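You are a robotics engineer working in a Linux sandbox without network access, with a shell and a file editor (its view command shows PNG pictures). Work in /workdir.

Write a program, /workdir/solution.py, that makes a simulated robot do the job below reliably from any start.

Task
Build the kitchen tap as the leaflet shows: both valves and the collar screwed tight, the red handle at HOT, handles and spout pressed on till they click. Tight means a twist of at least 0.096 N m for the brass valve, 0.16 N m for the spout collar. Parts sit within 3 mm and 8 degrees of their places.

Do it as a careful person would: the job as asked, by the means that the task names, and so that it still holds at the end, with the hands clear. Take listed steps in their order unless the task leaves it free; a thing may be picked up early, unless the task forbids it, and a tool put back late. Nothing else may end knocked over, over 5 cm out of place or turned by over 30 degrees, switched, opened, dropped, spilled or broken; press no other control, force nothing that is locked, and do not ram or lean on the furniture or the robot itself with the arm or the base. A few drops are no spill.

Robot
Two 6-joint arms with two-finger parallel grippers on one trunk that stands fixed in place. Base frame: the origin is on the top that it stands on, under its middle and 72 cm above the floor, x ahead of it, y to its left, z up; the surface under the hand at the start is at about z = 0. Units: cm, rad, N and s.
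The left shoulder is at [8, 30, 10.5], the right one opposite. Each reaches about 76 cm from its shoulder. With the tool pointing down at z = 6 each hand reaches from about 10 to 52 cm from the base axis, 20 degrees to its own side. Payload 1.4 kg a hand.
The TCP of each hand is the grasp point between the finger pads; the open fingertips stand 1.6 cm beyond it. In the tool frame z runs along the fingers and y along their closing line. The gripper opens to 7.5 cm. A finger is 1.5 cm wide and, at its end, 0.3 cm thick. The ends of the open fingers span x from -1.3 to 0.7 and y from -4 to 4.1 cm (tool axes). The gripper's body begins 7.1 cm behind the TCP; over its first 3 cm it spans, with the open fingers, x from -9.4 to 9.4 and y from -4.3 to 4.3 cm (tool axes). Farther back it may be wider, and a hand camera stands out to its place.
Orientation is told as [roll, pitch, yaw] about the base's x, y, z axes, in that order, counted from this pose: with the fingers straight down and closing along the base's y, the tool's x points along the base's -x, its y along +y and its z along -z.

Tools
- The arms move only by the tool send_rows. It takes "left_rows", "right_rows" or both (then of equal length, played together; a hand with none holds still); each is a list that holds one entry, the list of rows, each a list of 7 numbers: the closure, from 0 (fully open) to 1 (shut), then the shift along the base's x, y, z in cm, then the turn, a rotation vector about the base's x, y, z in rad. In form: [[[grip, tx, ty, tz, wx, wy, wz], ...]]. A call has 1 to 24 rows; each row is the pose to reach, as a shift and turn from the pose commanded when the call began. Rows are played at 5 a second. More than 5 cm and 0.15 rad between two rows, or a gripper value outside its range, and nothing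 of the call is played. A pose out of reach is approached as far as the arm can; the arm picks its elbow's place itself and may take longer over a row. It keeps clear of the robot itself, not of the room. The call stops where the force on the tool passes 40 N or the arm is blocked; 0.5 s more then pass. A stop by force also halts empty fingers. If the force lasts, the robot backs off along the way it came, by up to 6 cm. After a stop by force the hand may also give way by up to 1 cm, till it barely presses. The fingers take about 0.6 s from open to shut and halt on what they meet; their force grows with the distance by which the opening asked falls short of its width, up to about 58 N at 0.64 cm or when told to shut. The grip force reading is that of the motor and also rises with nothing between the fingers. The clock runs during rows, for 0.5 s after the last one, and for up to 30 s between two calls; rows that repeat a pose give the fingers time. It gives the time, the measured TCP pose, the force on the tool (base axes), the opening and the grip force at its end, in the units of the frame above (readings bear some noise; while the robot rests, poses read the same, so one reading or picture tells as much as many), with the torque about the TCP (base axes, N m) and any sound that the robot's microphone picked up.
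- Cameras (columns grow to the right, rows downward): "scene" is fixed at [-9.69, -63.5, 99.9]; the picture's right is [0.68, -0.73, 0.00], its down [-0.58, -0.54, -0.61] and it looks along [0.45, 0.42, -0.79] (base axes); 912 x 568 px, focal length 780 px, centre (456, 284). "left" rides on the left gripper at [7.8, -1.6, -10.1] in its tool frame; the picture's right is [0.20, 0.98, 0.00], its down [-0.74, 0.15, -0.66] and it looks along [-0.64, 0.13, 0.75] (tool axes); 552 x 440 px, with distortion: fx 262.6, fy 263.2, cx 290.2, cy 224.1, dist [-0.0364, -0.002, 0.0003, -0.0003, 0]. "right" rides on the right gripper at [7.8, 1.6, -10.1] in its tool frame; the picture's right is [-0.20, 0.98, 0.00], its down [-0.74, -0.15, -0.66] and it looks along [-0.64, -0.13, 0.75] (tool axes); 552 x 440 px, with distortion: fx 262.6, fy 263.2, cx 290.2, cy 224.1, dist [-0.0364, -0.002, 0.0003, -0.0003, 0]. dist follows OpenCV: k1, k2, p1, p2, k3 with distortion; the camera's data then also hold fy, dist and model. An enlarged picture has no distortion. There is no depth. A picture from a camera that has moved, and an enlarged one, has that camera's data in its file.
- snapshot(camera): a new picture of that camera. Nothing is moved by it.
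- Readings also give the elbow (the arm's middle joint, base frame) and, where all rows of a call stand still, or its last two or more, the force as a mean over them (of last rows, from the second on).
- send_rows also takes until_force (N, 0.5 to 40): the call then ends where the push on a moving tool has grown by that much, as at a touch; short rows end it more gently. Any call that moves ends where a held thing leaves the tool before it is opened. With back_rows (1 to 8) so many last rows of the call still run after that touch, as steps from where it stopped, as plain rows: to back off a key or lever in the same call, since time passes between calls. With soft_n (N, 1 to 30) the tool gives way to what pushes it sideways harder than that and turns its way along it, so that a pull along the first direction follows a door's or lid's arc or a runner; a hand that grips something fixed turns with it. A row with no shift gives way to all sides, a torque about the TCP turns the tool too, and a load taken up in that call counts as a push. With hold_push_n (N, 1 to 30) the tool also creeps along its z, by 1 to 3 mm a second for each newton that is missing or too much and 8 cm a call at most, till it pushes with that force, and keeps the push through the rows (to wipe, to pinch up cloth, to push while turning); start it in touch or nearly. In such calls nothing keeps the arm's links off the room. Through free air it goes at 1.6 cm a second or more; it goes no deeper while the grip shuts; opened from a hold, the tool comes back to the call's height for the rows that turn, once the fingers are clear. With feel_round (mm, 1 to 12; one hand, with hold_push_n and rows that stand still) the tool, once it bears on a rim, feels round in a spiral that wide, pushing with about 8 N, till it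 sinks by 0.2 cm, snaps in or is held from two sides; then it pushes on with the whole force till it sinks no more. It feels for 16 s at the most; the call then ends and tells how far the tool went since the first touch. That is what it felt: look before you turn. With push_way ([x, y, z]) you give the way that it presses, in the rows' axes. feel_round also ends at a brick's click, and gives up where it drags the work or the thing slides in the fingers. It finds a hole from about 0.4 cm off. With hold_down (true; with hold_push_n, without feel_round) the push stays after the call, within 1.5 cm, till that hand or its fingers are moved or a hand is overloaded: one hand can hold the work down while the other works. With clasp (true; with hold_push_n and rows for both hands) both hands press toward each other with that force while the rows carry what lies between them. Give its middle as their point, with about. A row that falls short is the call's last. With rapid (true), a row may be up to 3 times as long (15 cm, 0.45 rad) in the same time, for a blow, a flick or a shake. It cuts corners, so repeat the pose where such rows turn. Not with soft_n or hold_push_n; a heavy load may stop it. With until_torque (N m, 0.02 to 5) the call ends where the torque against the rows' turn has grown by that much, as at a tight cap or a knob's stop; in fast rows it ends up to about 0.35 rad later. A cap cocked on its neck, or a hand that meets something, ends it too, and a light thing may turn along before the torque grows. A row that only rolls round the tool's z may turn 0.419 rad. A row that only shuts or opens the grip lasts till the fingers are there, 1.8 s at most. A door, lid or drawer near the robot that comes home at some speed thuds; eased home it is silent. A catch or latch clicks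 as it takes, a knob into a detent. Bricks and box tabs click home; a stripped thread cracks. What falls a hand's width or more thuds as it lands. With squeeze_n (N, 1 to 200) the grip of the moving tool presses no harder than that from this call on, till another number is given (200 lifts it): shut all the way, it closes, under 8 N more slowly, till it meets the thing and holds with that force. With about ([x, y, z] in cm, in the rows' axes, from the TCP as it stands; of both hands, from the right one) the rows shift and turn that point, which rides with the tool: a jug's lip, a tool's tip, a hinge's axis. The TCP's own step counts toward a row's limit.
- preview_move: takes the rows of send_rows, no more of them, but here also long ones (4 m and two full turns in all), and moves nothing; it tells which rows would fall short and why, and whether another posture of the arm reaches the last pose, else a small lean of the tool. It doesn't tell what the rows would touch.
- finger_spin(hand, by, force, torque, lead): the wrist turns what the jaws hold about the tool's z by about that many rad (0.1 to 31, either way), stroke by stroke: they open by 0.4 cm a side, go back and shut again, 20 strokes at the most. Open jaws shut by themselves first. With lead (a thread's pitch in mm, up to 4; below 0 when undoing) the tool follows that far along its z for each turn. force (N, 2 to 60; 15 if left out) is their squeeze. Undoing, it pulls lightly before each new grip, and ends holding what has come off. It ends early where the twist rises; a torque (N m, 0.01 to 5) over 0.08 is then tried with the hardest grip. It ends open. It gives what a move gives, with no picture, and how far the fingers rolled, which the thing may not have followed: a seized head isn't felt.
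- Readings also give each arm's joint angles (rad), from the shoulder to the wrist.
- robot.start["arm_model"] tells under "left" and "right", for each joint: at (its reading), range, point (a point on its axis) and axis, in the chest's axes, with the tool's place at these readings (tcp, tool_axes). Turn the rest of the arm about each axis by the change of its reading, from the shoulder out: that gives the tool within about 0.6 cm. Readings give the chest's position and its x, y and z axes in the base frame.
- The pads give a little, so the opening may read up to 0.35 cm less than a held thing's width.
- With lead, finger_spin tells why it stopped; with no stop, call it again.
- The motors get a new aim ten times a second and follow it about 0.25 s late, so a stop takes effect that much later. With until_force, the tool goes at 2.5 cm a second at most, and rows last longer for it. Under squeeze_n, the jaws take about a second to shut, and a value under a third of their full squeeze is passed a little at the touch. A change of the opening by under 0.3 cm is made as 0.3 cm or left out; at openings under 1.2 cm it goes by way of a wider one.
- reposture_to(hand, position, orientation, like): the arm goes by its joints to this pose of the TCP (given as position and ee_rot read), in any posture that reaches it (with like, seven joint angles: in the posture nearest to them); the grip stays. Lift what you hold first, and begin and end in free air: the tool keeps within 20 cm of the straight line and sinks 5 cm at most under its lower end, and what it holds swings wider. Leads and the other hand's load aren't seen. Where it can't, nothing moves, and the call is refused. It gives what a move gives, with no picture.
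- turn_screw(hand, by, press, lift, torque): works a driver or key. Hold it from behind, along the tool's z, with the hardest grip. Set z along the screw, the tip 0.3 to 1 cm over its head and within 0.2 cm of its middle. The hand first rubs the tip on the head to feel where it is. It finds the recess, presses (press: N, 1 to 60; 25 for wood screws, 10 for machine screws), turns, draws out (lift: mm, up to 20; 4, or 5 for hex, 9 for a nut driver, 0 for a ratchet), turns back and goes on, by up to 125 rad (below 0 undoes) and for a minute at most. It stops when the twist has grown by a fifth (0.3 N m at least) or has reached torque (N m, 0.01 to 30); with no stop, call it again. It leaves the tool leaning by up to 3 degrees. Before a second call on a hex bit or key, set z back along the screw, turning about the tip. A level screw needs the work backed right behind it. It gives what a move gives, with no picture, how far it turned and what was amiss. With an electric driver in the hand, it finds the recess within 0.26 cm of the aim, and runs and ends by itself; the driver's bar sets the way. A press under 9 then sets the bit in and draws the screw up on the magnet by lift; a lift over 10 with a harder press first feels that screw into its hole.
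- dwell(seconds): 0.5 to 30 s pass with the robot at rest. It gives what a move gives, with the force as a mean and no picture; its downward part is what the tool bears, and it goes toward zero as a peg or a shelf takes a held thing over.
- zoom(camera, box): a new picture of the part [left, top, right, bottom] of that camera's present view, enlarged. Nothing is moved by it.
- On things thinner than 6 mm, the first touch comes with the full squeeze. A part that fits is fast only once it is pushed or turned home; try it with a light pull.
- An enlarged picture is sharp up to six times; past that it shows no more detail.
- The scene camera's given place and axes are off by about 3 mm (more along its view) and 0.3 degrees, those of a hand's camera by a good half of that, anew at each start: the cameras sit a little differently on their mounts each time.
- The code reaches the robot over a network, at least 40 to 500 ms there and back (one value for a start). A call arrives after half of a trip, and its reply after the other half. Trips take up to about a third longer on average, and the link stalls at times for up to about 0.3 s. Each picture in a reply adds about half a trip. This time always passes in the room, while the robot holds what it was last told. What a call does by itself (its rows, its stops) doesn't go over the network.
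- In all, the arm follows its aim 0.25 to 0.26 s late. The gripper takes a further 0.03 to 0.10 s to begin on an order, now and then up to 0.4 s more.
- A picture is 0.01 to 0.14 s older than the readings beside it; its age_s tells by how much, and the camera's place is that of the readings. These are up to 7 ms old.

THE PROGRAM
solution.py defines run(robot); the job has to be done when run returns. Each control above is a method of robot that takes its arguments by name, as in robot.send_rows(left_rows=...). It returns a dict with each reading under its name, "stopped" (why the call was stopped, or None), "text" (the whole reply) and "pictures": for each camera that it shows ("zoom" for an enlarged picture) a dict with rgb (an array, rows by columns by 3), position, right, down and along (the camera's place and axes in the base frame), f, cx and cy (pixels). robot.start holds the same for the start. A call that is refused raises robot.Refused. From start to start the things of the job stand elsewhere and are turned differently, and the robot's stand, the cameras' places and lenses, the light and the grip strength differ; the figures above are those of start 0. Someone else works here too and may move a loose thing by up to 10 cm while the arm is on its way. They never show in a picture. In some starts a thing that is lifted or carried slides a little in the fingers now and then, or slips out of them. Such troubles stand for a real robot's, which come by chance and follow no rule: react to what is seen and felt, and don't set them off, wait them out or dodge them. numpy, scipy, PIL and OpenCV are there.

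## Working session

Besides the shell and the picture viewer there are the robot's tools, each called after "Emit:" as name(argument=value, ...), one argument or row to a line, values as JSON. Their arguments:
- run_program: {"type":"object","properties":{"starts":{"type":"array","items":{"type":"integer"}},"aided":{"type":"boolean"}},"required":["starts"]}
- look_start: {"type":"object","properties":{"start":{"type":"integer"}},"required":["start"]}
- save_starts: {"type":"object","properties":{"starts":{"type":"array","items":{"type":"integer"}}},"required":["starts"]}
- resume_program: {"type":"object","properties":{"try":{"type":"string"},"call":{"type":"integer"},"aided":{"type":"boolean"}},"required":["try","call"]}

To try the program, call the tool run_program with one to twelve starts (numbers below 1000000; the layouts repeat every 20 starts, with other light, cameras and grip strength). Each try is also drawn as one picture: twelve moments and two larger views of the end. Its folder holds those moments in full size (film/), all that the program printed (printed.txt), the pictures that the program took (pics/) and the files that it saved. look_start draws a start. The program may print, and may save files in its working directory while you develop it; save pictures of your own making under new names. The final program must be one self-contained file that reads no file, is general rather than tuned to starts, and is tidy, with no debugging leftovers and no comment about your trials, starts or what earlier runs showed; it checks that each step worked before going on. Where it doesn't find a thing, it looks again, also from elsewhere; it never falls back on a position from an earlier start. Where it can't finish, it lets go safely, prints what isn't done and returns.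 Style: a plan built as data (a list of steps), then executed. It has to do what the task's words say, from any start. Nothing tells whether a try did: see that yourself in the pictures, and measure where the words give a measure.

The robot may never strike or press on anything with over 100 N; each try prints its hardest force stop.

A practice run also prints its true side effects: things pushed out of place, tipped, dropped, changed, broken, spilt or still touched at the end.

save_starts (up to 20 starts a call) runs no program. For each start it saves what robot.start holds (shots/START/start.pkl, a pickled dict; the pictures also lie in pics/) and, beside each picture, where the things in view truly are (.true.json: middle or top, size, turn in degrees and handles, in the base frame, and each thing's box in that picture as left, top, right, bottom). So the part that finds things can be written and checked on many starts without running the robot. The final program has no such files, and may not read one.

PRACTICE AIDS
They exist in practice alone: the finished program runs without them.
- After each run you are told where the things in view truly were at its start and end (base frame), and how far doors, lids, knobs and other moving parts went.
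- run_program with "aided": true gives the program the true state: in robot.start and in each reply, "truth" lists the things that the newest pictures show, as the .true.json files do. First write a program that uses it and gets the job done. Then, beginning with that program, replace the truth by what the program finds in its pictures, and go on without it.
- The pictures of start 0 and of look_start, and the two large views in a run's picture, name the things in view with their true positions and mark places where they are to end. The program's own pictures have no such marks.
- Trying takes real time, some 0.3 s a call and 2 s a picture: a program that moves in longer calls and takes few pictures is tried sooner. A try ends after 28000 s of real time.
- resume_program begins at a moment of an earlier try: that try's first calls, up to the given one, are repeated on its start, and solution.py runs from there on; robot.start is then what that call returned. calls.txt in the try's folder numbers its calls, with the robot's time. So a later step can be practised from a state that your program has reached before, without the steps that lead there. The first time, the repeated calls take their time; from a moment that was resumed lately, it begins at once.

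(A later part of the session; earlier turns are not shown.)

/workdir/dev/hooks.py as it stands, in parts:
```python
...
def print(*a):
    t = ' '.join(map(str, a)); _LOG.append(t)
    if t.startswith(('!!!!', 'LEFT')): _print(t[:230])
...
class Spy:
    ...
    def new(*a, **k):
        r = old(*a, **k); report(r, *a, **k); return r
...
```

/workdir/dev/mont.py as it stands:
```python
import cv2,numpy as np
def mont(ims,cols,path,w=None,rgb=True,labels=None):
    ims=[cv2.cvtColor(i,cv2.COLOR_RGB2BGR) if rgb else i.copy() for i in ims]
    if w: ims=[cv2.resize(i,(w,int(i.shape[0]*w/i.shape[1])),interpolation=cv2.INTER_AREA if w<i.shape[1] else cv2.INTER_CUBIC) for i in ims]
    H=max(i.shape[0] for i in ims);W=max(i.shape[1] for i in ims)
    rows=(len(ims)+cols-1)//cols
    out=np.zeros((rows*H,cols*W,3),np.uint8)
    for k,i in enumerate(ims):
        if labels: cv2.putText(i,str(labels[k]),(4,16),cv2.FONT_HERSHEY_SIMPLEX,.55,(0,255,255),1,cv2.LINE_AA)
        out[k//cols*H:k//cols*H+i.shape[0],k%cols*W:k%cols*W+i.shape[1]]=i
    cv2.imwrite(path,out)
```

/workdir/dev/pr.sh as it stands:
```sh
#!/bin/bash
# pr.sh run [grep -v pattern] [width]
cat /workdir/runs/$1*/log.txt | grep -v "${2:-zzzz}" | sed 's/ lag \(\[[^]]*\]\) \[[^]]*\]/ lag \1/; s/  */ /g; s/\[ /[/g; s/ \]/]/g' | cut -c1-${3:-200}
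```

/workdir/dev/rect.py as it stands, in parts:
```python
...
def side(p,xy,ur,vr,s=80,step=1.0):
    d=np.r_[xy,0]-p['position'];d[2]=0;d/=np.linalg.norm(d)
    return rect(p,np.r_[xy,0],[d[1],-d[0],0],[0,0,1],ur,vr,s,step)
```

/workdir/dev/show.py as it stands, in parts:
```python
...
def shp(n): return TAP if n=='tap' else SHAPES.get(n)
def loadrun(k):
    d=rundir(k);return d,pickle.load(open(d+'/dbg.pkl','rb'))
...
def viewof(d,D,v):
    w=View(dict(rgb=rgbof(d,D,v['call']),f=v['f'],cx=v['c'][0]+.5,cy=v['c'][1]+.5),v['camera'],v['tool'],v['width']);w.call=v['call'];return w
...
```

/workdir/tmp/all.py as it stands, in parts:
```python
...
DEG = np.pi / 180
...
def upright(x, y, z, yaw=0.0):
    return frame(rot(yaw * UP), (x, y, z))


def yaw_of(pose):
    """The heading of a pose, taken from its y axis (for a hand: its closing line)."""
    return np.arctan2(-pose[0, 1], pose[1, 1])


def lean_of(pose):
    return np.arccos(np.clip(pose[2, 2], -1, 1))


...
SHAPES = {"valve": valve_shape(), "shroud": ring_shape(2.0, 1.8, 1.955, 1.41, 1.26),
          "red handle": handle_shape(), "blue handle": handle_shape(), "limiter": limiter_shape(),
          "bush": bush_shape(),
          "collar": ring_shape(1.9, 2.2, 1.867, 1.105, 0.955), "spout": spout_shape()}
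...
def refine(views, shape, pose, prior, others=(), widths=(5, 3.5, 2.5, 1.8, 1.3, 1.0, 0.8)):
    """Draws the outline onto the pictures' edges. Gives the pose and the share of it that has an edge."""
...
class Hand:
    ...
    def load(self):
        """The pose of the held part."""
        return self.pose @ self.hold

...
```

Emit:
run_program(
  starts=[22,24],
)

```text
start 22: the program ran to its end; ended at 454 s after 303 calls; force stops 0; side effects: none; picture: runs/025_start22/film.png
truly, at the start (base frame, cm): valve shroud middle [24.0, -26.8, 2.1], turned -90.0 degrees; valve shroud middle [27.5, -33.2, 2.1], turned -90.0 degrees; flow limiter middle [25.0, -13.0, 1.8], turned -90.0 degrees; spout bush middle [25.0, -5.5, 2.6], turned -90.0 degrees; brass valve middle [35.5, 13.0, 3.9], turned -90.0 degrees; red tap handle middle [42.5, 19.7, 2.7], turned -90.0 degrees; brass valve middle [42.8, 13.0, 3.9], turned -90.0 degrees; blue tap handle middle [38.3, 25.7, 2.7], turned -90.0 degrees; spout collar middle [25.0, 2.0, 2.3], turned -90.0 degrees; swan neck spout middle [33.2, -27.0, 3.4], turned -125.0 degrees; tap leaflet middle [60.0, -44.3, 13.3], turned -88.0 degrees; tap body middle [36.5, -4.0, 6.0], turned -90.0 degrees; tap kit board middle [32.5, -4.0, 1.4], turned -90.0 degrees; vice jaw middle [41.4, 64.0, 9.3], slid to -0.2 (shut -0.2, open 5.5); worktop end piece middle [72.0, 45.0, 19.4], turned 0.0 degrees; vice handle middle [29.3, 64.0, 5.7], turned to 0.0 degrees (shut 0.0, open 4900.0)
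truly, at the end (base frame, cm): valve shroud middle [24.0, -26.8, 2.1], turned -90.0 degrees; valve shroud middle [27.5, -33.2, 2.1], turned -90.0 degrees; flow limiter middle [25.0, -13.0, 1.8], turned -90.0 degrees; spout bush middle [25.0, -5.5, 2.6], turned -90.0 degrees; brass valve middle [35.5, 13.0, 3.9], turned -90.0 degrees; red tap handle middle [42.5, 19.7, 2.7], turned -90.0 degrees; brass valve middle [42.8, 13.0, 3.9], turned -90.0 degrees; blue tap handle middle [38.3, 25.7, 2.7], turned -90.0 degrees; spout collar middle [25.0, 2.0, 2.3], turned -90.0 degrees; swan neck spout middle [33.2, -27.0, 3.4], turned -125.0 degrees; tap body middle [36.5, -4.0, 6.0], turned -90.0 degrees; tap kit board middle [32.5, -4.0, 1.4], turned -90.0 degrees; vice handle middle [29.3, 64.0, 5.7], turned to 0.0 degrees (shut 0.0, open 4900.0); vice jaw middle [41.4, 64.0, 9.3], slid to -0.2 (shut -0.2, open 5.5)
truly, parts that move: vice jaw slides from -2 (shut) to 55 (open) mm: -2 at the start, -2 to -2 on the way, -2 at the end; vice handle turns from 0 (shut) to 4900 (open) degrees: 0 at the start, 0 to 0 on the way, 0 at the end
r H direct true [0.12 0.12 0.12] read [0.1  0.1  0.12]
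r H up true [0.08 0.03 0.21] read [0.08 0.03 0.2 ]
r H joint true [0.1  0.11 0.35] read [0.05 0.08 0.32]
r H joint2 true [0.11 0.05 0.24] read [0.07 0.06 0.23]
l C direct true [0.1  0.07 0.35] read [0.08 0.07 0.33]
l C up true [0.1  0.1  0.18] read [0.07 0.08 0.17]
l C joint true [0.09 0.07 0.5 ] read [0.07 0.04 0.48]
l C joint2 true [0.13 0.11 0.27] read [0.09 0.07 0.25]
r m direct true [0.08 0.1  0.19] read [0.05 0.09 0.18]
r m up true [0.09 0.1  0.2 ] read [0.06 0.06 0.2 ]
r m joint true [0.08 0.08 0.21] read [0.05 0.08 0.2 ]
r m joint2 true [0.1  0.07 0.12] read [0.06 0.06 0.12]

start 24: the program ran to its end; ended at 495 s after 303 calls; force stops 0; side effects: none; picture: runs/025_start24/film.png
truly, at the start (base frame, cm): valve shroud middle [24.0, -26.8, 2.1], turned -90.0 degrees; valve shroud middle [27.5, -33.2, 2.1], turned -90.0 degrees; spout bush middle [25.0, -5.5, 2.6], turned -90.0 degrees; brass valve middle [35.5, 13.0, 3.9], turned -90.0 degrees; red tap handle middle [42.5, 19.7, 2.7], turned -90.0 degrees; brass valve middle [42.8, 13.0, 3.9], turned -90.0 degrees; blue tap handle middle [38.3, 25.7, 2.7], turned -90.0 degrees; spout collar middle [25.0, 2.0, 2.3], turned -90.0 degrees; swan neck spout middle [33.2, -27.0, 3.4], turned -125.0 degrees; tap leaflet middle [60.9, -45.1, 13.3], turned -88.0 degrees; tap body middle [36.5, -4.0, 6.0], turned -90.0 degrees; tap kit board middle [32.5, -4.0, 1.4], turned -90.0 degrees; vice jaw middle [41.4, 64.0, 9.3], slid to -0.2 (shut -0.2, open 5.5); worktop end piece middle [72.0, 45.0, 19.4], turned 0.0 degrees; vice handle middle [29.3, 64.0, 5.7], turned to 0.0 degrees (shut 0.0, open 4900.0)
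truly, at the end (base frame, cm): valve shroud middle [24.0, -26.8, 2.1], turned -90.0 degrees; valve shroud middle [27.5, -33.2, 2.1], turned -90.0 degrees; flow limiter middle [25.0, -13.0, 1.8], turned -90.0 degrees; spout bush middle [25.0, -5.5, 2.6], turned -90.0 degrees; brass valve middle [35.5, 13.0, 3.9], turned -90.0 degrees; red tap handle middle [42.5, 19.7, 2.7], turned -90.0 degrees; brass valve middle [42.8, 13.0, 3.9], turned -90.0 degrees; blue tap handle middle [38.3, 25.7, 2.7], turned -90.0 degrees; spout collar middle [25.0, 2.0, 2.3], turned -90.0 degrees; swan neck spout middle [33.2, -27.0, 3.4], turned -125.0 degrees; tap body middle [36.5, -4.0, 6.0], turned -90.0 degrees; tap kit board middle [32.5, -4.0, 1.4], turned -90.0 degrees; vice handle middle [29.3, 64.0, 5.7], turned to 0.0 degrees (shut 0.0, open 4900.0); vice jaw middle [41.4, 64.0, 9.3], slid to -0.2 (shut -0.2, open 5.5)
truly, parts that move: vice jaw slides from -2 (shut) to 55 (open) mm: -2 at the start, -2 to -2 on the way, -2 at the end; vice handle turns from 0 (shut) to 4900 (open) degrees: 0 at the start, 0 to 0 on the way, 0 at the end
r H direct true [0.1  0.12 0.14] read [0.08 0.1  0.13]
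r H up true [0.07 0.05 0.17] read [0.05 0.04 0.15]
r H joint true [0.09 0.08 0.23] read [0.05 0.06 0.21]
r H joint2 true [0.06 0.06 0.37] read [0.05 0.06 0.35]
l C direct true [0.13 0.11 0.22] read [0.12 0.11 0.21]
l C up true [0.08 0.09 0.22] read [0.04 0.06 0.22]
l C joint true [0.09 0.04 0.4 ] read [0.07 0.02 0.38]
l C joint2 true [0.09 0.06 0.45] read [0.08 0.05 0.44]
r m direct true [0.08 0.09 0.16] read [0.07 0.08 0.16]
r m up true [0.09 0.1  0.13] read [0.06 0.07 0.12]
r m joint true [0.09 0.09 0.28] read [0.04 0.07 0.28]
r m joint2 true [0.07 0.08 0.08] read [0.06 0.05 0.08]
```

```bash
cd /workdir && cat > dev/f.sh <<'P'
#!/bin/bash
sed 's/true (\[\([^]]*\)\], /true \1 (/; s/send_rows: //; s/foot \[[^]]*\]//' | grep -v "route\|stops so far'\]\|stops so far: .'\]\|head pan" | cut -c1-${1:-150}
P
chmod +x dev/f.sh; cat > tmp/t46.py <<'P'
import re,glob,sys,pickle,numpy as np
np.set_printoptions(precision=2,suppress=True,linewidth=200)
def things(r):
    t=r.get('truth',[]); return t.get('things',[]) if isinstance(t,dict) else t
for s in sys.argv[2:]:
    d=f'runs/{sys.argv[1]}_start{s}'; D=pickle.load(open(d+'/dbg.pkl','rb')); L=open(d+'/log.txt').read(); L=L[L.index('mark 7p'):]; L=L[:L.index('mark 8')] if 'mark 8' in L else L
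    print('start',s)
    for m in list(re.finditer(r'\[(\d+)\]  push (\d+) \| . tcp (\[[^]]*\]).* F (\[[^]]*\])',L))[:14]:
        r=D['log'][int(m.group(1))-1][3]
        print('  ',m.group(1),m.group(2),re.sub(' +',' ',m.group(3)),re.sub(' +',' ',m.group(4)),[(x['centre'],x.get('tilt')) for x in things(r) if 'bush' in x['name']])
P
python3 tmp/t46.py 024 29 30 20; dev/pr.sh 024_start29 "zzz" 400 | awk '/step 5 /{p=1} /mark 5x /{p=0} p' | dev/f.sh | head -8; grep "known blue" runs/024_start29/log.txt
```

```text
start 29
   797 8 [36.13 -3.88 13.27] [-0.7 0.1 10.2] [([36.6, -4.0, 11.6], 8)]
   798 13 [36.1 -3.86 13.05] [-2. -2.1 14.1] [([36.6, -4.0, 11.5], 8)]
   799 18 [36.09 -3.88 12.97] [-3.5 -1.7 17.7] [([36.6, -4.0, 11.4], 8)]
   800 23 [35.99 -3.93 12.64] [-1.5 -2. 23.2] [([36.6, -4.0, 11.4], 8)]
   801 28 [35.93 -3.94 12.17] [-5.1 -2.4 24.5] [([36.6, -4.0, 11.3], 8)]
start 30
   791 8 [36.47 -4.13 13.37] [-2.4 -1. 7.9] [([36.7, -4.0, 11.6], 4)]
   792 13 [36.4 -4.07 13.26] [-0.6 -1.2 14.6] [([36.7, -4.0, 11.5], 4)]
   793 18 [36.42 -4.1 13.05] [-1.7 -0.7 18.5] [([36.7, -4.0, 11.4], 4)]
   794 23 [36.36 -4.12 12.45] [-1.9 -1. 21.7] [([36.6, -4.0, 10.9], 5)]
   795 28 [36.28 -4.19 11.89] [-1.3 -0.5 24.2] [([36.6, -4.0, 10.8], 5)]
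   806 8 [36.31 -4.21 12.68] [-0.5 0.1 11.3] [([36.6, -4.0, 10.8], 4)]
   807 13 [36.28 -4.21 12.61] [-0.7 -0.7 16.1] [([36.6, -4.0, 10.8], 4)]
   808 18 [36.25 -4.21 12.49] [-1.8 -0.8 18.9] [([36.6, -4.0, 10.8], 4)]
   809 23 [36.15 -4.26 12.16] [-1.9 -2. 22.7] [([36.6, -4.0, 10.7], 4)]
   810 28 [36.1 -4.3 11.73] [-3.5 -3.5 26. ] [([36.6, -4.0, 10.7], 4)]
   811 33 [36.1 -4.33 11.66] [-2.8 -2. 31.6] [([36.6, -4.0, 10.7], 4)]
   812 38 [36.08 -4.34 11.6 ] [-4.1 -1.2 37.1] [([36.6, -4.0, 10.7], 4)]
   822 8 [36.31 -4.26 12.53] [-1. -0.3 8.8] [([36.6, -4.0, 10.7], 4)]
   823 13 [36.28 -4.23 12.46] [-1.7 -1.5 14.4] [([36.6, -4.0, 10.7], 4)]
start 20
   689 8 [36.14 -4.33 13.45] [-0.6 -0.9 10.4] [([36.5, -3.9, 11.6], 1)]
   690 13 [36.19 -4.34 13.23] [-2.8 -2.4 12.6] [([36.5, -3.9, 11.6], 0)]
   691 18 [36.19 -4.34 12.93] [-2.8 -1.6 17.5] [([36.5, -3.9, 11.3], 1)]
   692 23 [36.14 -4.29 11.79] [-2.3 -1.5 18.6] [([36.5, -3.9, 10.2], 1)]
   693 28 [36.09 -4.36 11.18] [-1.7 -0.7 23. ] [([36.5, -3.9, 9.8], 2)]
#### step 5 blue handle at COLD
plan blue handle COLD left tilt 32 pick -7 place -54
 fit#237 [588] blue handle 0.21 c0.22 n162 d=[0.79 -1.89 3.1] rot=[-0.47 6.84 -0.02]
#### step 5 blue handle at COLD
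 fit#240 [603] tap 0.60 c0.39 n277 d=[0.32 0.24 0.] rot=[0.89 -0.21 0.07]
 fit#241 [607] shroud 0.33 c0.15 n340 d=[-0.39 0.45 0.45] rot=[-0.32 -2.48 2.97]
 fit#242 [607] blue handle 0.37 c0.25 n253 d=[-0.17 0.18 -0.16] rot=[-1.03 -0.21 -2.11]
 fit#243 [607] bush 0.37 c0.17 n196 d=[-0.17 0.27 0.33] rot=[2.03 1.27 15.79]
   known blue handle est [38.04 25.72  2.73] lean 0.0 true ([38.3, 25.7, 2.7], -90.0, 0)
   known blue handle est [30.21 21.26  2.72] lean 0.0 true ([30.5, 21.3, 2.7], -80.0, 0)
```

```bash
cd /workdir && cat > tmp/t47.py <<'P'
import re,glob,sys,pickle,numpy as np
def things(r):
    t=r.get('truth',[]); return t.get('things',[]) if isinstance(t,dict) else t
for d in sorted(glob.glob(f'runs/{sys.argv[1]}_start*')):
    D=pickle.load(open(d+'/dbg.pkl','rb')); M=D['marks']
    if '7p' not in M: continue
    c=M['7p'][0]; e=M.get('8',M.get('7x',M.get('end')))[0]; s=''
    for k,n,kw,r in D['log']:
        if n=='zoom' or not c-9<=k<=min(e,c+32): continue
        t=[(x['centre'],x.get('tilt')) for x in things(r) if 'bush' in x['name']]
        if k==c: s+='|'
        if t:
            x=f" {t[0][0][2]}/{t[0][1]}"
            if not s.endswith(x): s+=x
    print(d[-2:],s)
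P
python3 tmp/t47.py 024; python3 dev/show.py 024_start29 $(python3 -c "
import pickle
D=pickle.load(open('runs/024_start29/dbg.pkl','rb'));c=D['marks']['7p'][0]
print(*[k for k,n,_,_ in D['log'] if n=='zoom' and c-4<k<c+27][:6])") k=0.6 cols=3 ov=0
```

```text
20  13.0/1 12.4/1 12.0/1| 12.0/1 11.6/1 11.6/0 11.3/1 10.2/1 9.8/2
21  12.0/1 12.0/2 11.9/2 11.9/3| 11.9/3 11.9/4 11.6/1 11.5/1 11.4/1 10.5/2 10.0/2
22  12.7/1 12.2/1 12.0/1 12.0/0| 12.0/0 11.6/1 11.4/1 11.2/1 9.8/1
23  12.7/1 12.2/1 12.0/1 12.0/0 12.0/1| 12.0/1 11.6/0 11.4/0 10.8/1 9.8/2
24  12.6/2 12.2/1 12.0/1 11.9/1| 11.9/1 11.9/0 11.5/1 11.1/1 9.9/1 9.8/1
25  12.4/1 12.0/1| 12.0/1 11.7/2 11.5/2 11.4/2 10.5/1 9.8/0
26  12.1/1 12.0/1 12.0/0 11.9/0| 11.9/0 11.6/1 11.4/1 10.9/0 9.8/1
27  12.5/1 12.0/1| 12.0/1 12.0/0 11.6/1 11.4/1 11.0/2 10.0/2 9.8/2
29  12.7/1 12.2/1 11.8/9| 11.8/9 11.8/8 11.6/8 11.5/8 11.4/8 11.3/8 11.3/7
30  12.2/1 12.0/1 12.0/2| 12.0/2 11.9/3 11.6/4 11.5/4 11.4/4 10.9/5 10.8/5 10.8/4
```

View /workdir/tmp/a.png

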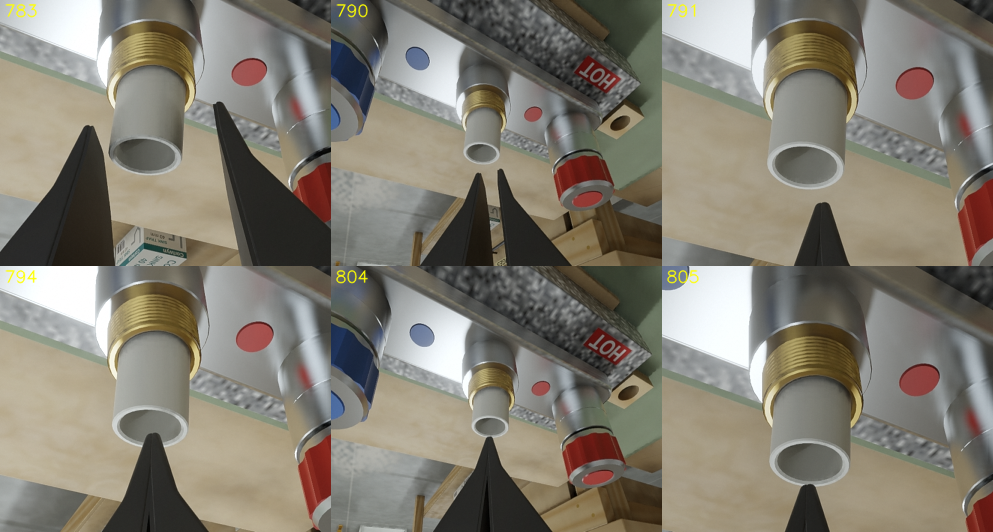

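```bash
cd /workdir && cat > tmp/t48.py <<'P'
import sys; sys.path.insert(0,'dev')
from show import *
import time
def things(r):
    t=r.get('truth',[]); return t.get('things',[]) if isinstance(t,dict) else t
S=SHAPES['spout']; res={'left':[], 'right':[]}
for s in (20,22,23,25,26,30):
    d,D=loadrun(f'024_start{s}'); c0=D['marks']['9p'][0]; seen=set(); n=0
    for f in D['fits']:
        if f['shape']!='spout' or len(f['views'])!=2 or f['views'][0]['call']<c0 or f['views'][0]['call'] in seen: continue
        seen.add(f['views'][0]['call']); n+=1
        if n%3: continue
        others=[(shp(a),b) for a,b in f['others']]; tap=others[0][1]
        T=things(D['log'][f['views'][0]['call']-1][3]); t=[x for x in T if 'swan' in x['name']][0]; ty=t['yaw']+90
        row=f"{s} {f['views'][0]['call']} true {ty:.0f}/{t['tilt']} old {yaw_of(inv(tap)@f['pose'])/DEG-ty:5.1f}"
        for v in f['views']:
            w=viewof(d,D,v); w.strangers=v['strangers']; side=D['log'][v['call']-1][2]['camera']
            g=tap@upright(0,0,8.75,yaw_of(inv(tap)@f['guess'])); t0=time.time()
            starts=[g@upright(0,0,0,k*3*DEG) for k in sorted(range(-5,6),key=abs)]
            prior=(g,g[:3,3],np.array([3,3,10])*DEG,0.1)
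            p,sc=max((refine([w],S,st,prior,others) for st in starts),key=lambda o:o[1])
            e=yaw_of(inv(tap)@p)/DEG-ty; res[side].append(e)
            row+=f" | {side[0]} err {e:5.1f} sc {sc:.2f} lean {lean_of(p)/DEG:.1f} z {p[2,3]:.2f}"
        print(row)
P
python3 tmp/t48.py
```

```text
20 943 true -1/1 old  -0.1 | r err  -1.1 sc 0.80 lean 1.9 z 8.61 | l err  -4.1 sc 0.79 lean 0.6 z 8.79
20 952 true 0/1 old  -0.1 | r err  -5.3 sc 0.76 lean 1.9 z 8.64 | l err  -5.0 sc 0.80 lean 0.9 z 8.78
20 961 true 7/1 old  -4.3 | r err  -1.0 sc 0.75 lean 0.6 z 8.59 | l err  -5.3 sc 0.71 lean 0.8 z 8.75
20 970 true 4/2 old  -4.9 | r err  -4.5 sc 0.79 lean 3.7 z 8.57 | l err  -6.3 sc 0.74 lean 2.1 z 8.75
20 1020 true -13/3 old  13.9 | r err  -1.0 sc 0.80 lean 3.0 z 8.67 | l err   6.6 sc 0.65 lean 1.4 z 8.83
20 1029 true 1/1 old   0.5 | r err  -6.3 sc 0.78 lean 2.6 z 8.70 | l err   1.8 sc 0.76 lean 0.8 z 8.78
20 1038 true 3/2 old  -3.6 | r err  -4.5 sc 0.76 lean 3.4 z 8.68 | l err  -1.3 sc 0.71 lean 1.4 z 8.77
20 1047 true 5/1 old  -5.9 | r err  -7.0 sc 0.73 lean 2.2 z 8.67 | l err   0.4 sc 0.74 lean 3.2 z 8.74
22 1184 true 1/2 old  -1.1 | r err  -6.3 sc 0.72 lean 2.6 z 8.72 | l err  -3.0 sc 0.73 lean 0.6 z 8.69
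22 1193 true 0/0 old  -1.2 | r err  -6.0 sc 0.73 lean 1.0 z 8.73 | l err  -3.0 sc 0.81 lean 2.0 z 8.73
22 1241 true 40/2 old  -1.2 | r err  -0.1 sc 0.66 lean 1.0 z 8.69 | l err  -3.7 sc 0.77 lean 0.4 z 8.75
22 1250 true 1/1 old  -1.9 | r err  -6.5 sc 0.72 lean 1.0 z 8.70 | l err  -5.5 sc 0.80 lean 1.1 z 8.72
22 1259 true 0/1 old  -1.1 | r err  -0.7 sc 0.68 lean 1.3 z 8.66 | l err  -4.4 sc 0.78 lean 1.2 z 8.75
22 1306 true 16/2 old  14.8 | r err  -0.4 sc 0.68 lean 1.5 z 8.66 | l err   6.6 sc 0.60 lean 0.8 z 8.74
22 1315 true -14/1 old  13.8 | r err  -0.6 sc 0.73 lean 1.1 z 8.65 | l err   6.7 sc 0.71 lean 0.4 z 8.74
22 1324 true -11/1 old  10.9 | r err  -1.0 sc 0.77 lean 0.3 z 8.64 | l err   0.0 sc 0.65 lean 1.1 z 8.75
23 1045 true 0/1 old  -0.6 | r err  -3.8 sc 0.77 lean 0.9 z 8.74 | l err  -3.3 sc 0.78 lean 2.3 z 8.72
23 1054 true 7/1 old  -4.3 | r err  -6.9 sc 0.75 lean 1.3 z 8.76 | l err  -4.3 sc 0.71 lean 0.2 z 8.76
23 1063 true 5/0 old  -4.1 | r err  -3.7 sc 0.75 lean 0.9 z 8.67 | l err  -6.7 sc 0.74 lean 0.4 z 8.77
23 1114 true 1/1 old  -5.1 | r err  -2.9 sc 0.80 lean 0.5 z 8.70 | l err  -4.5 sc 0.86 lean 0.6 z 8.78
23 1123 true 4/1 old  -4.0 | r err  -6.1 sc 0.78 lean 0.5 z 8.75 | l err  -3.5 sc 0.82 lean 0.6 z 8.77
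23 1132 true 5/1 old  -4.9 | r err  -6.6 sc 0.78 lean 0.5 z 8.74 | l err  -3.9 sc 0.79 lean 0.6 z 8.75
23 1141 true 5/1 old  -3.9 | r err  -3.5 sc 0.78 lean 1.8 z 8.65 | l err  -0.4 sc 0.77 lean 0.8 z 8.74
23 1190 true -5/1 old   4.0 | r err  -3.0 sc 0.77 lean 1.7 z 8.67 | l err   5.6 sc 0.85 lean 1.1 z 8.75
23 1199 true 6/1 old  -5.0 | r err  -5.3 sc 0.76 lean 0.9 z 8.73 | l err  -4.9 sc 0.80 lean 0.9 z 8.76
23 1208 true 7/0 old  -6.0 | r err  -5.8 sc 0.77 lean 1.0 z 8.73 | l err  -2.3 sc 0.79 lean 1.7 z 8.73
25 1144 true 0/2 old   0.6 | r err  -3.0 sc 0.69 lean 1.6 z 8.78 | l err  -1.1 sc 0.80 lean 0.7 z 8.73
25 1153 true 1/1 old  -0.1 | r err  -1.8 sc 0.69 lean 1.1 z 8.72 | l err  -2.5 sc 0.81 lean 1.0 z 8.71
25 1162 true -2/0 old  -0.8 | r err  -1.6 sc 0.70 lean 0.4 z 8.75 | l err  -4.2 sc 0.71 lean 0.5 z 8.76
25 1211 true 5/1 old  -5.7 | r err  -2.0 sc 0.73 lean 0.7 z 8.70 | l err  -3.0 sc 0.82 lean 0.6 z 8.76
25 1220 true 3/1 old  -4.6 | r err  -7.8 sc 0.74 lean 0.9 z 8.75 | l err  -4.2 sc 0.78 lean 0.6 z 8.76
25 1273 true 21/3 old  15.8 | r err  -0.1 sc 0.70 lean 1.9 z 8.71 | l err   7.7 sc 0.52 lean 1.0 z 8.76
25 1282 true 2/0 old  -2.3 | r err  -2.5 sc 0.76 lean 0.5 z 8.69 | l err  -0.7 sc 0.76 lean 1.4 z 8.71
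25 1291 true 7/0 old  -6.1 | r err  -5.8 sc 0.77 lean 1.1 z 8.72 | l err  -9.4 sc 0.72 lean 1.9 z 8.74
26 922 true 0/1 old   0.1 | r err  -2.3 sc 0.82 lean 2.1 z 8.70 | l err  -1.8 sc 0.82 lean 0.9 z 8.86
26 931 true -1/1 old  -0.0 | r err  -2.9 sc 0.79 lean 0.7 z 8.65 | l err  -4.9 sc 0.77 lean 0.7 z 8.76
26 980 true 1/1 old   0.2 | r err  -3.2 sc 0.80 lean 0.8 z 8.70 | l err  -1.1 sc 0.82 lean 0.5 z 8.79
26 989 true 0/1 old  -0.2 | r err  -4.2 sc 0.78 lean 0.6 z 8.69 | l err  -1.7 sc 0.83 lean 1.0 z 8.76
26 998 true -1/2 old  -4.4 | r err  -8.8 sc 0.75 lean 1.6 z 8.74 | l err  -5.2 sc 0.77 lean 0.9 z 8.77
26 1007 true 3/0 old  -4.5 | r err  -3.5 sc 0.81 lean 0.8 z 8.65 | l err  -6.1 sc 0.72 lean 0.3 z 8.84
26 1055 true -8/1 old   7.6 | r err  -3.8 sc 0.81 lean 0.5 z 8.69 | l err   2.0 sc 0.84 lean 0.6 z 8.76
26 1064 true 10/1 old  -7.7 | r err  -7.7 sc 0.79 lean 1.0 z 8.68 | l err  -0.8 sc 0.75 lean 0.9 z 8.74
30 1221 true 0/1 old  -0.3 | r err  -4.0 sc 0.75 lean 0.7 z 8.66 | l err  -0.6 sc 0.80 lean 0.8 z 8.77
30 1230 true 0/1 old  -0.4 | r err  -4.2 sc 0.75 lean 0.9 z 8.65 | l err  -1.9 sc 0.79 lean 0.8 z 8.78
30 1280 true 0/1 old  -0.3 | r err  -6.3 sc 0.74 lean 0.1 z 8.71 | l err  -0.4 sc 0.83 lean 0.4 z 8.76
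30 1289 true 0/1 old   0.3 | r err  -5.0 sc 0.76 lean 0.7 z 8.69 | l err  -1.8 sc 0.76 lean 0.4 z 8.79
```

```bash
cd /workdir && python3 dev/show.py 024_start20 951 952 k=1.0 cols=2 ov=1 && cp tmp/a.png tmp/b.png && python3 dev/show.py 024_start22 1192 1193 k=1.0 cols=2 ov=0 && python3 -c "
from PIL import Image
a=Image.open('tmp/b.png');b=Image.open('tmp/a.png')
c=Image.new('RGB',(max(a.width,b.width),a.height+b.height));c.paste(a,(0,0));c.paste(b,(0,a.height));c.save('tmp/a.png');print(c.size)"
```

```text
(1104, 886)
```

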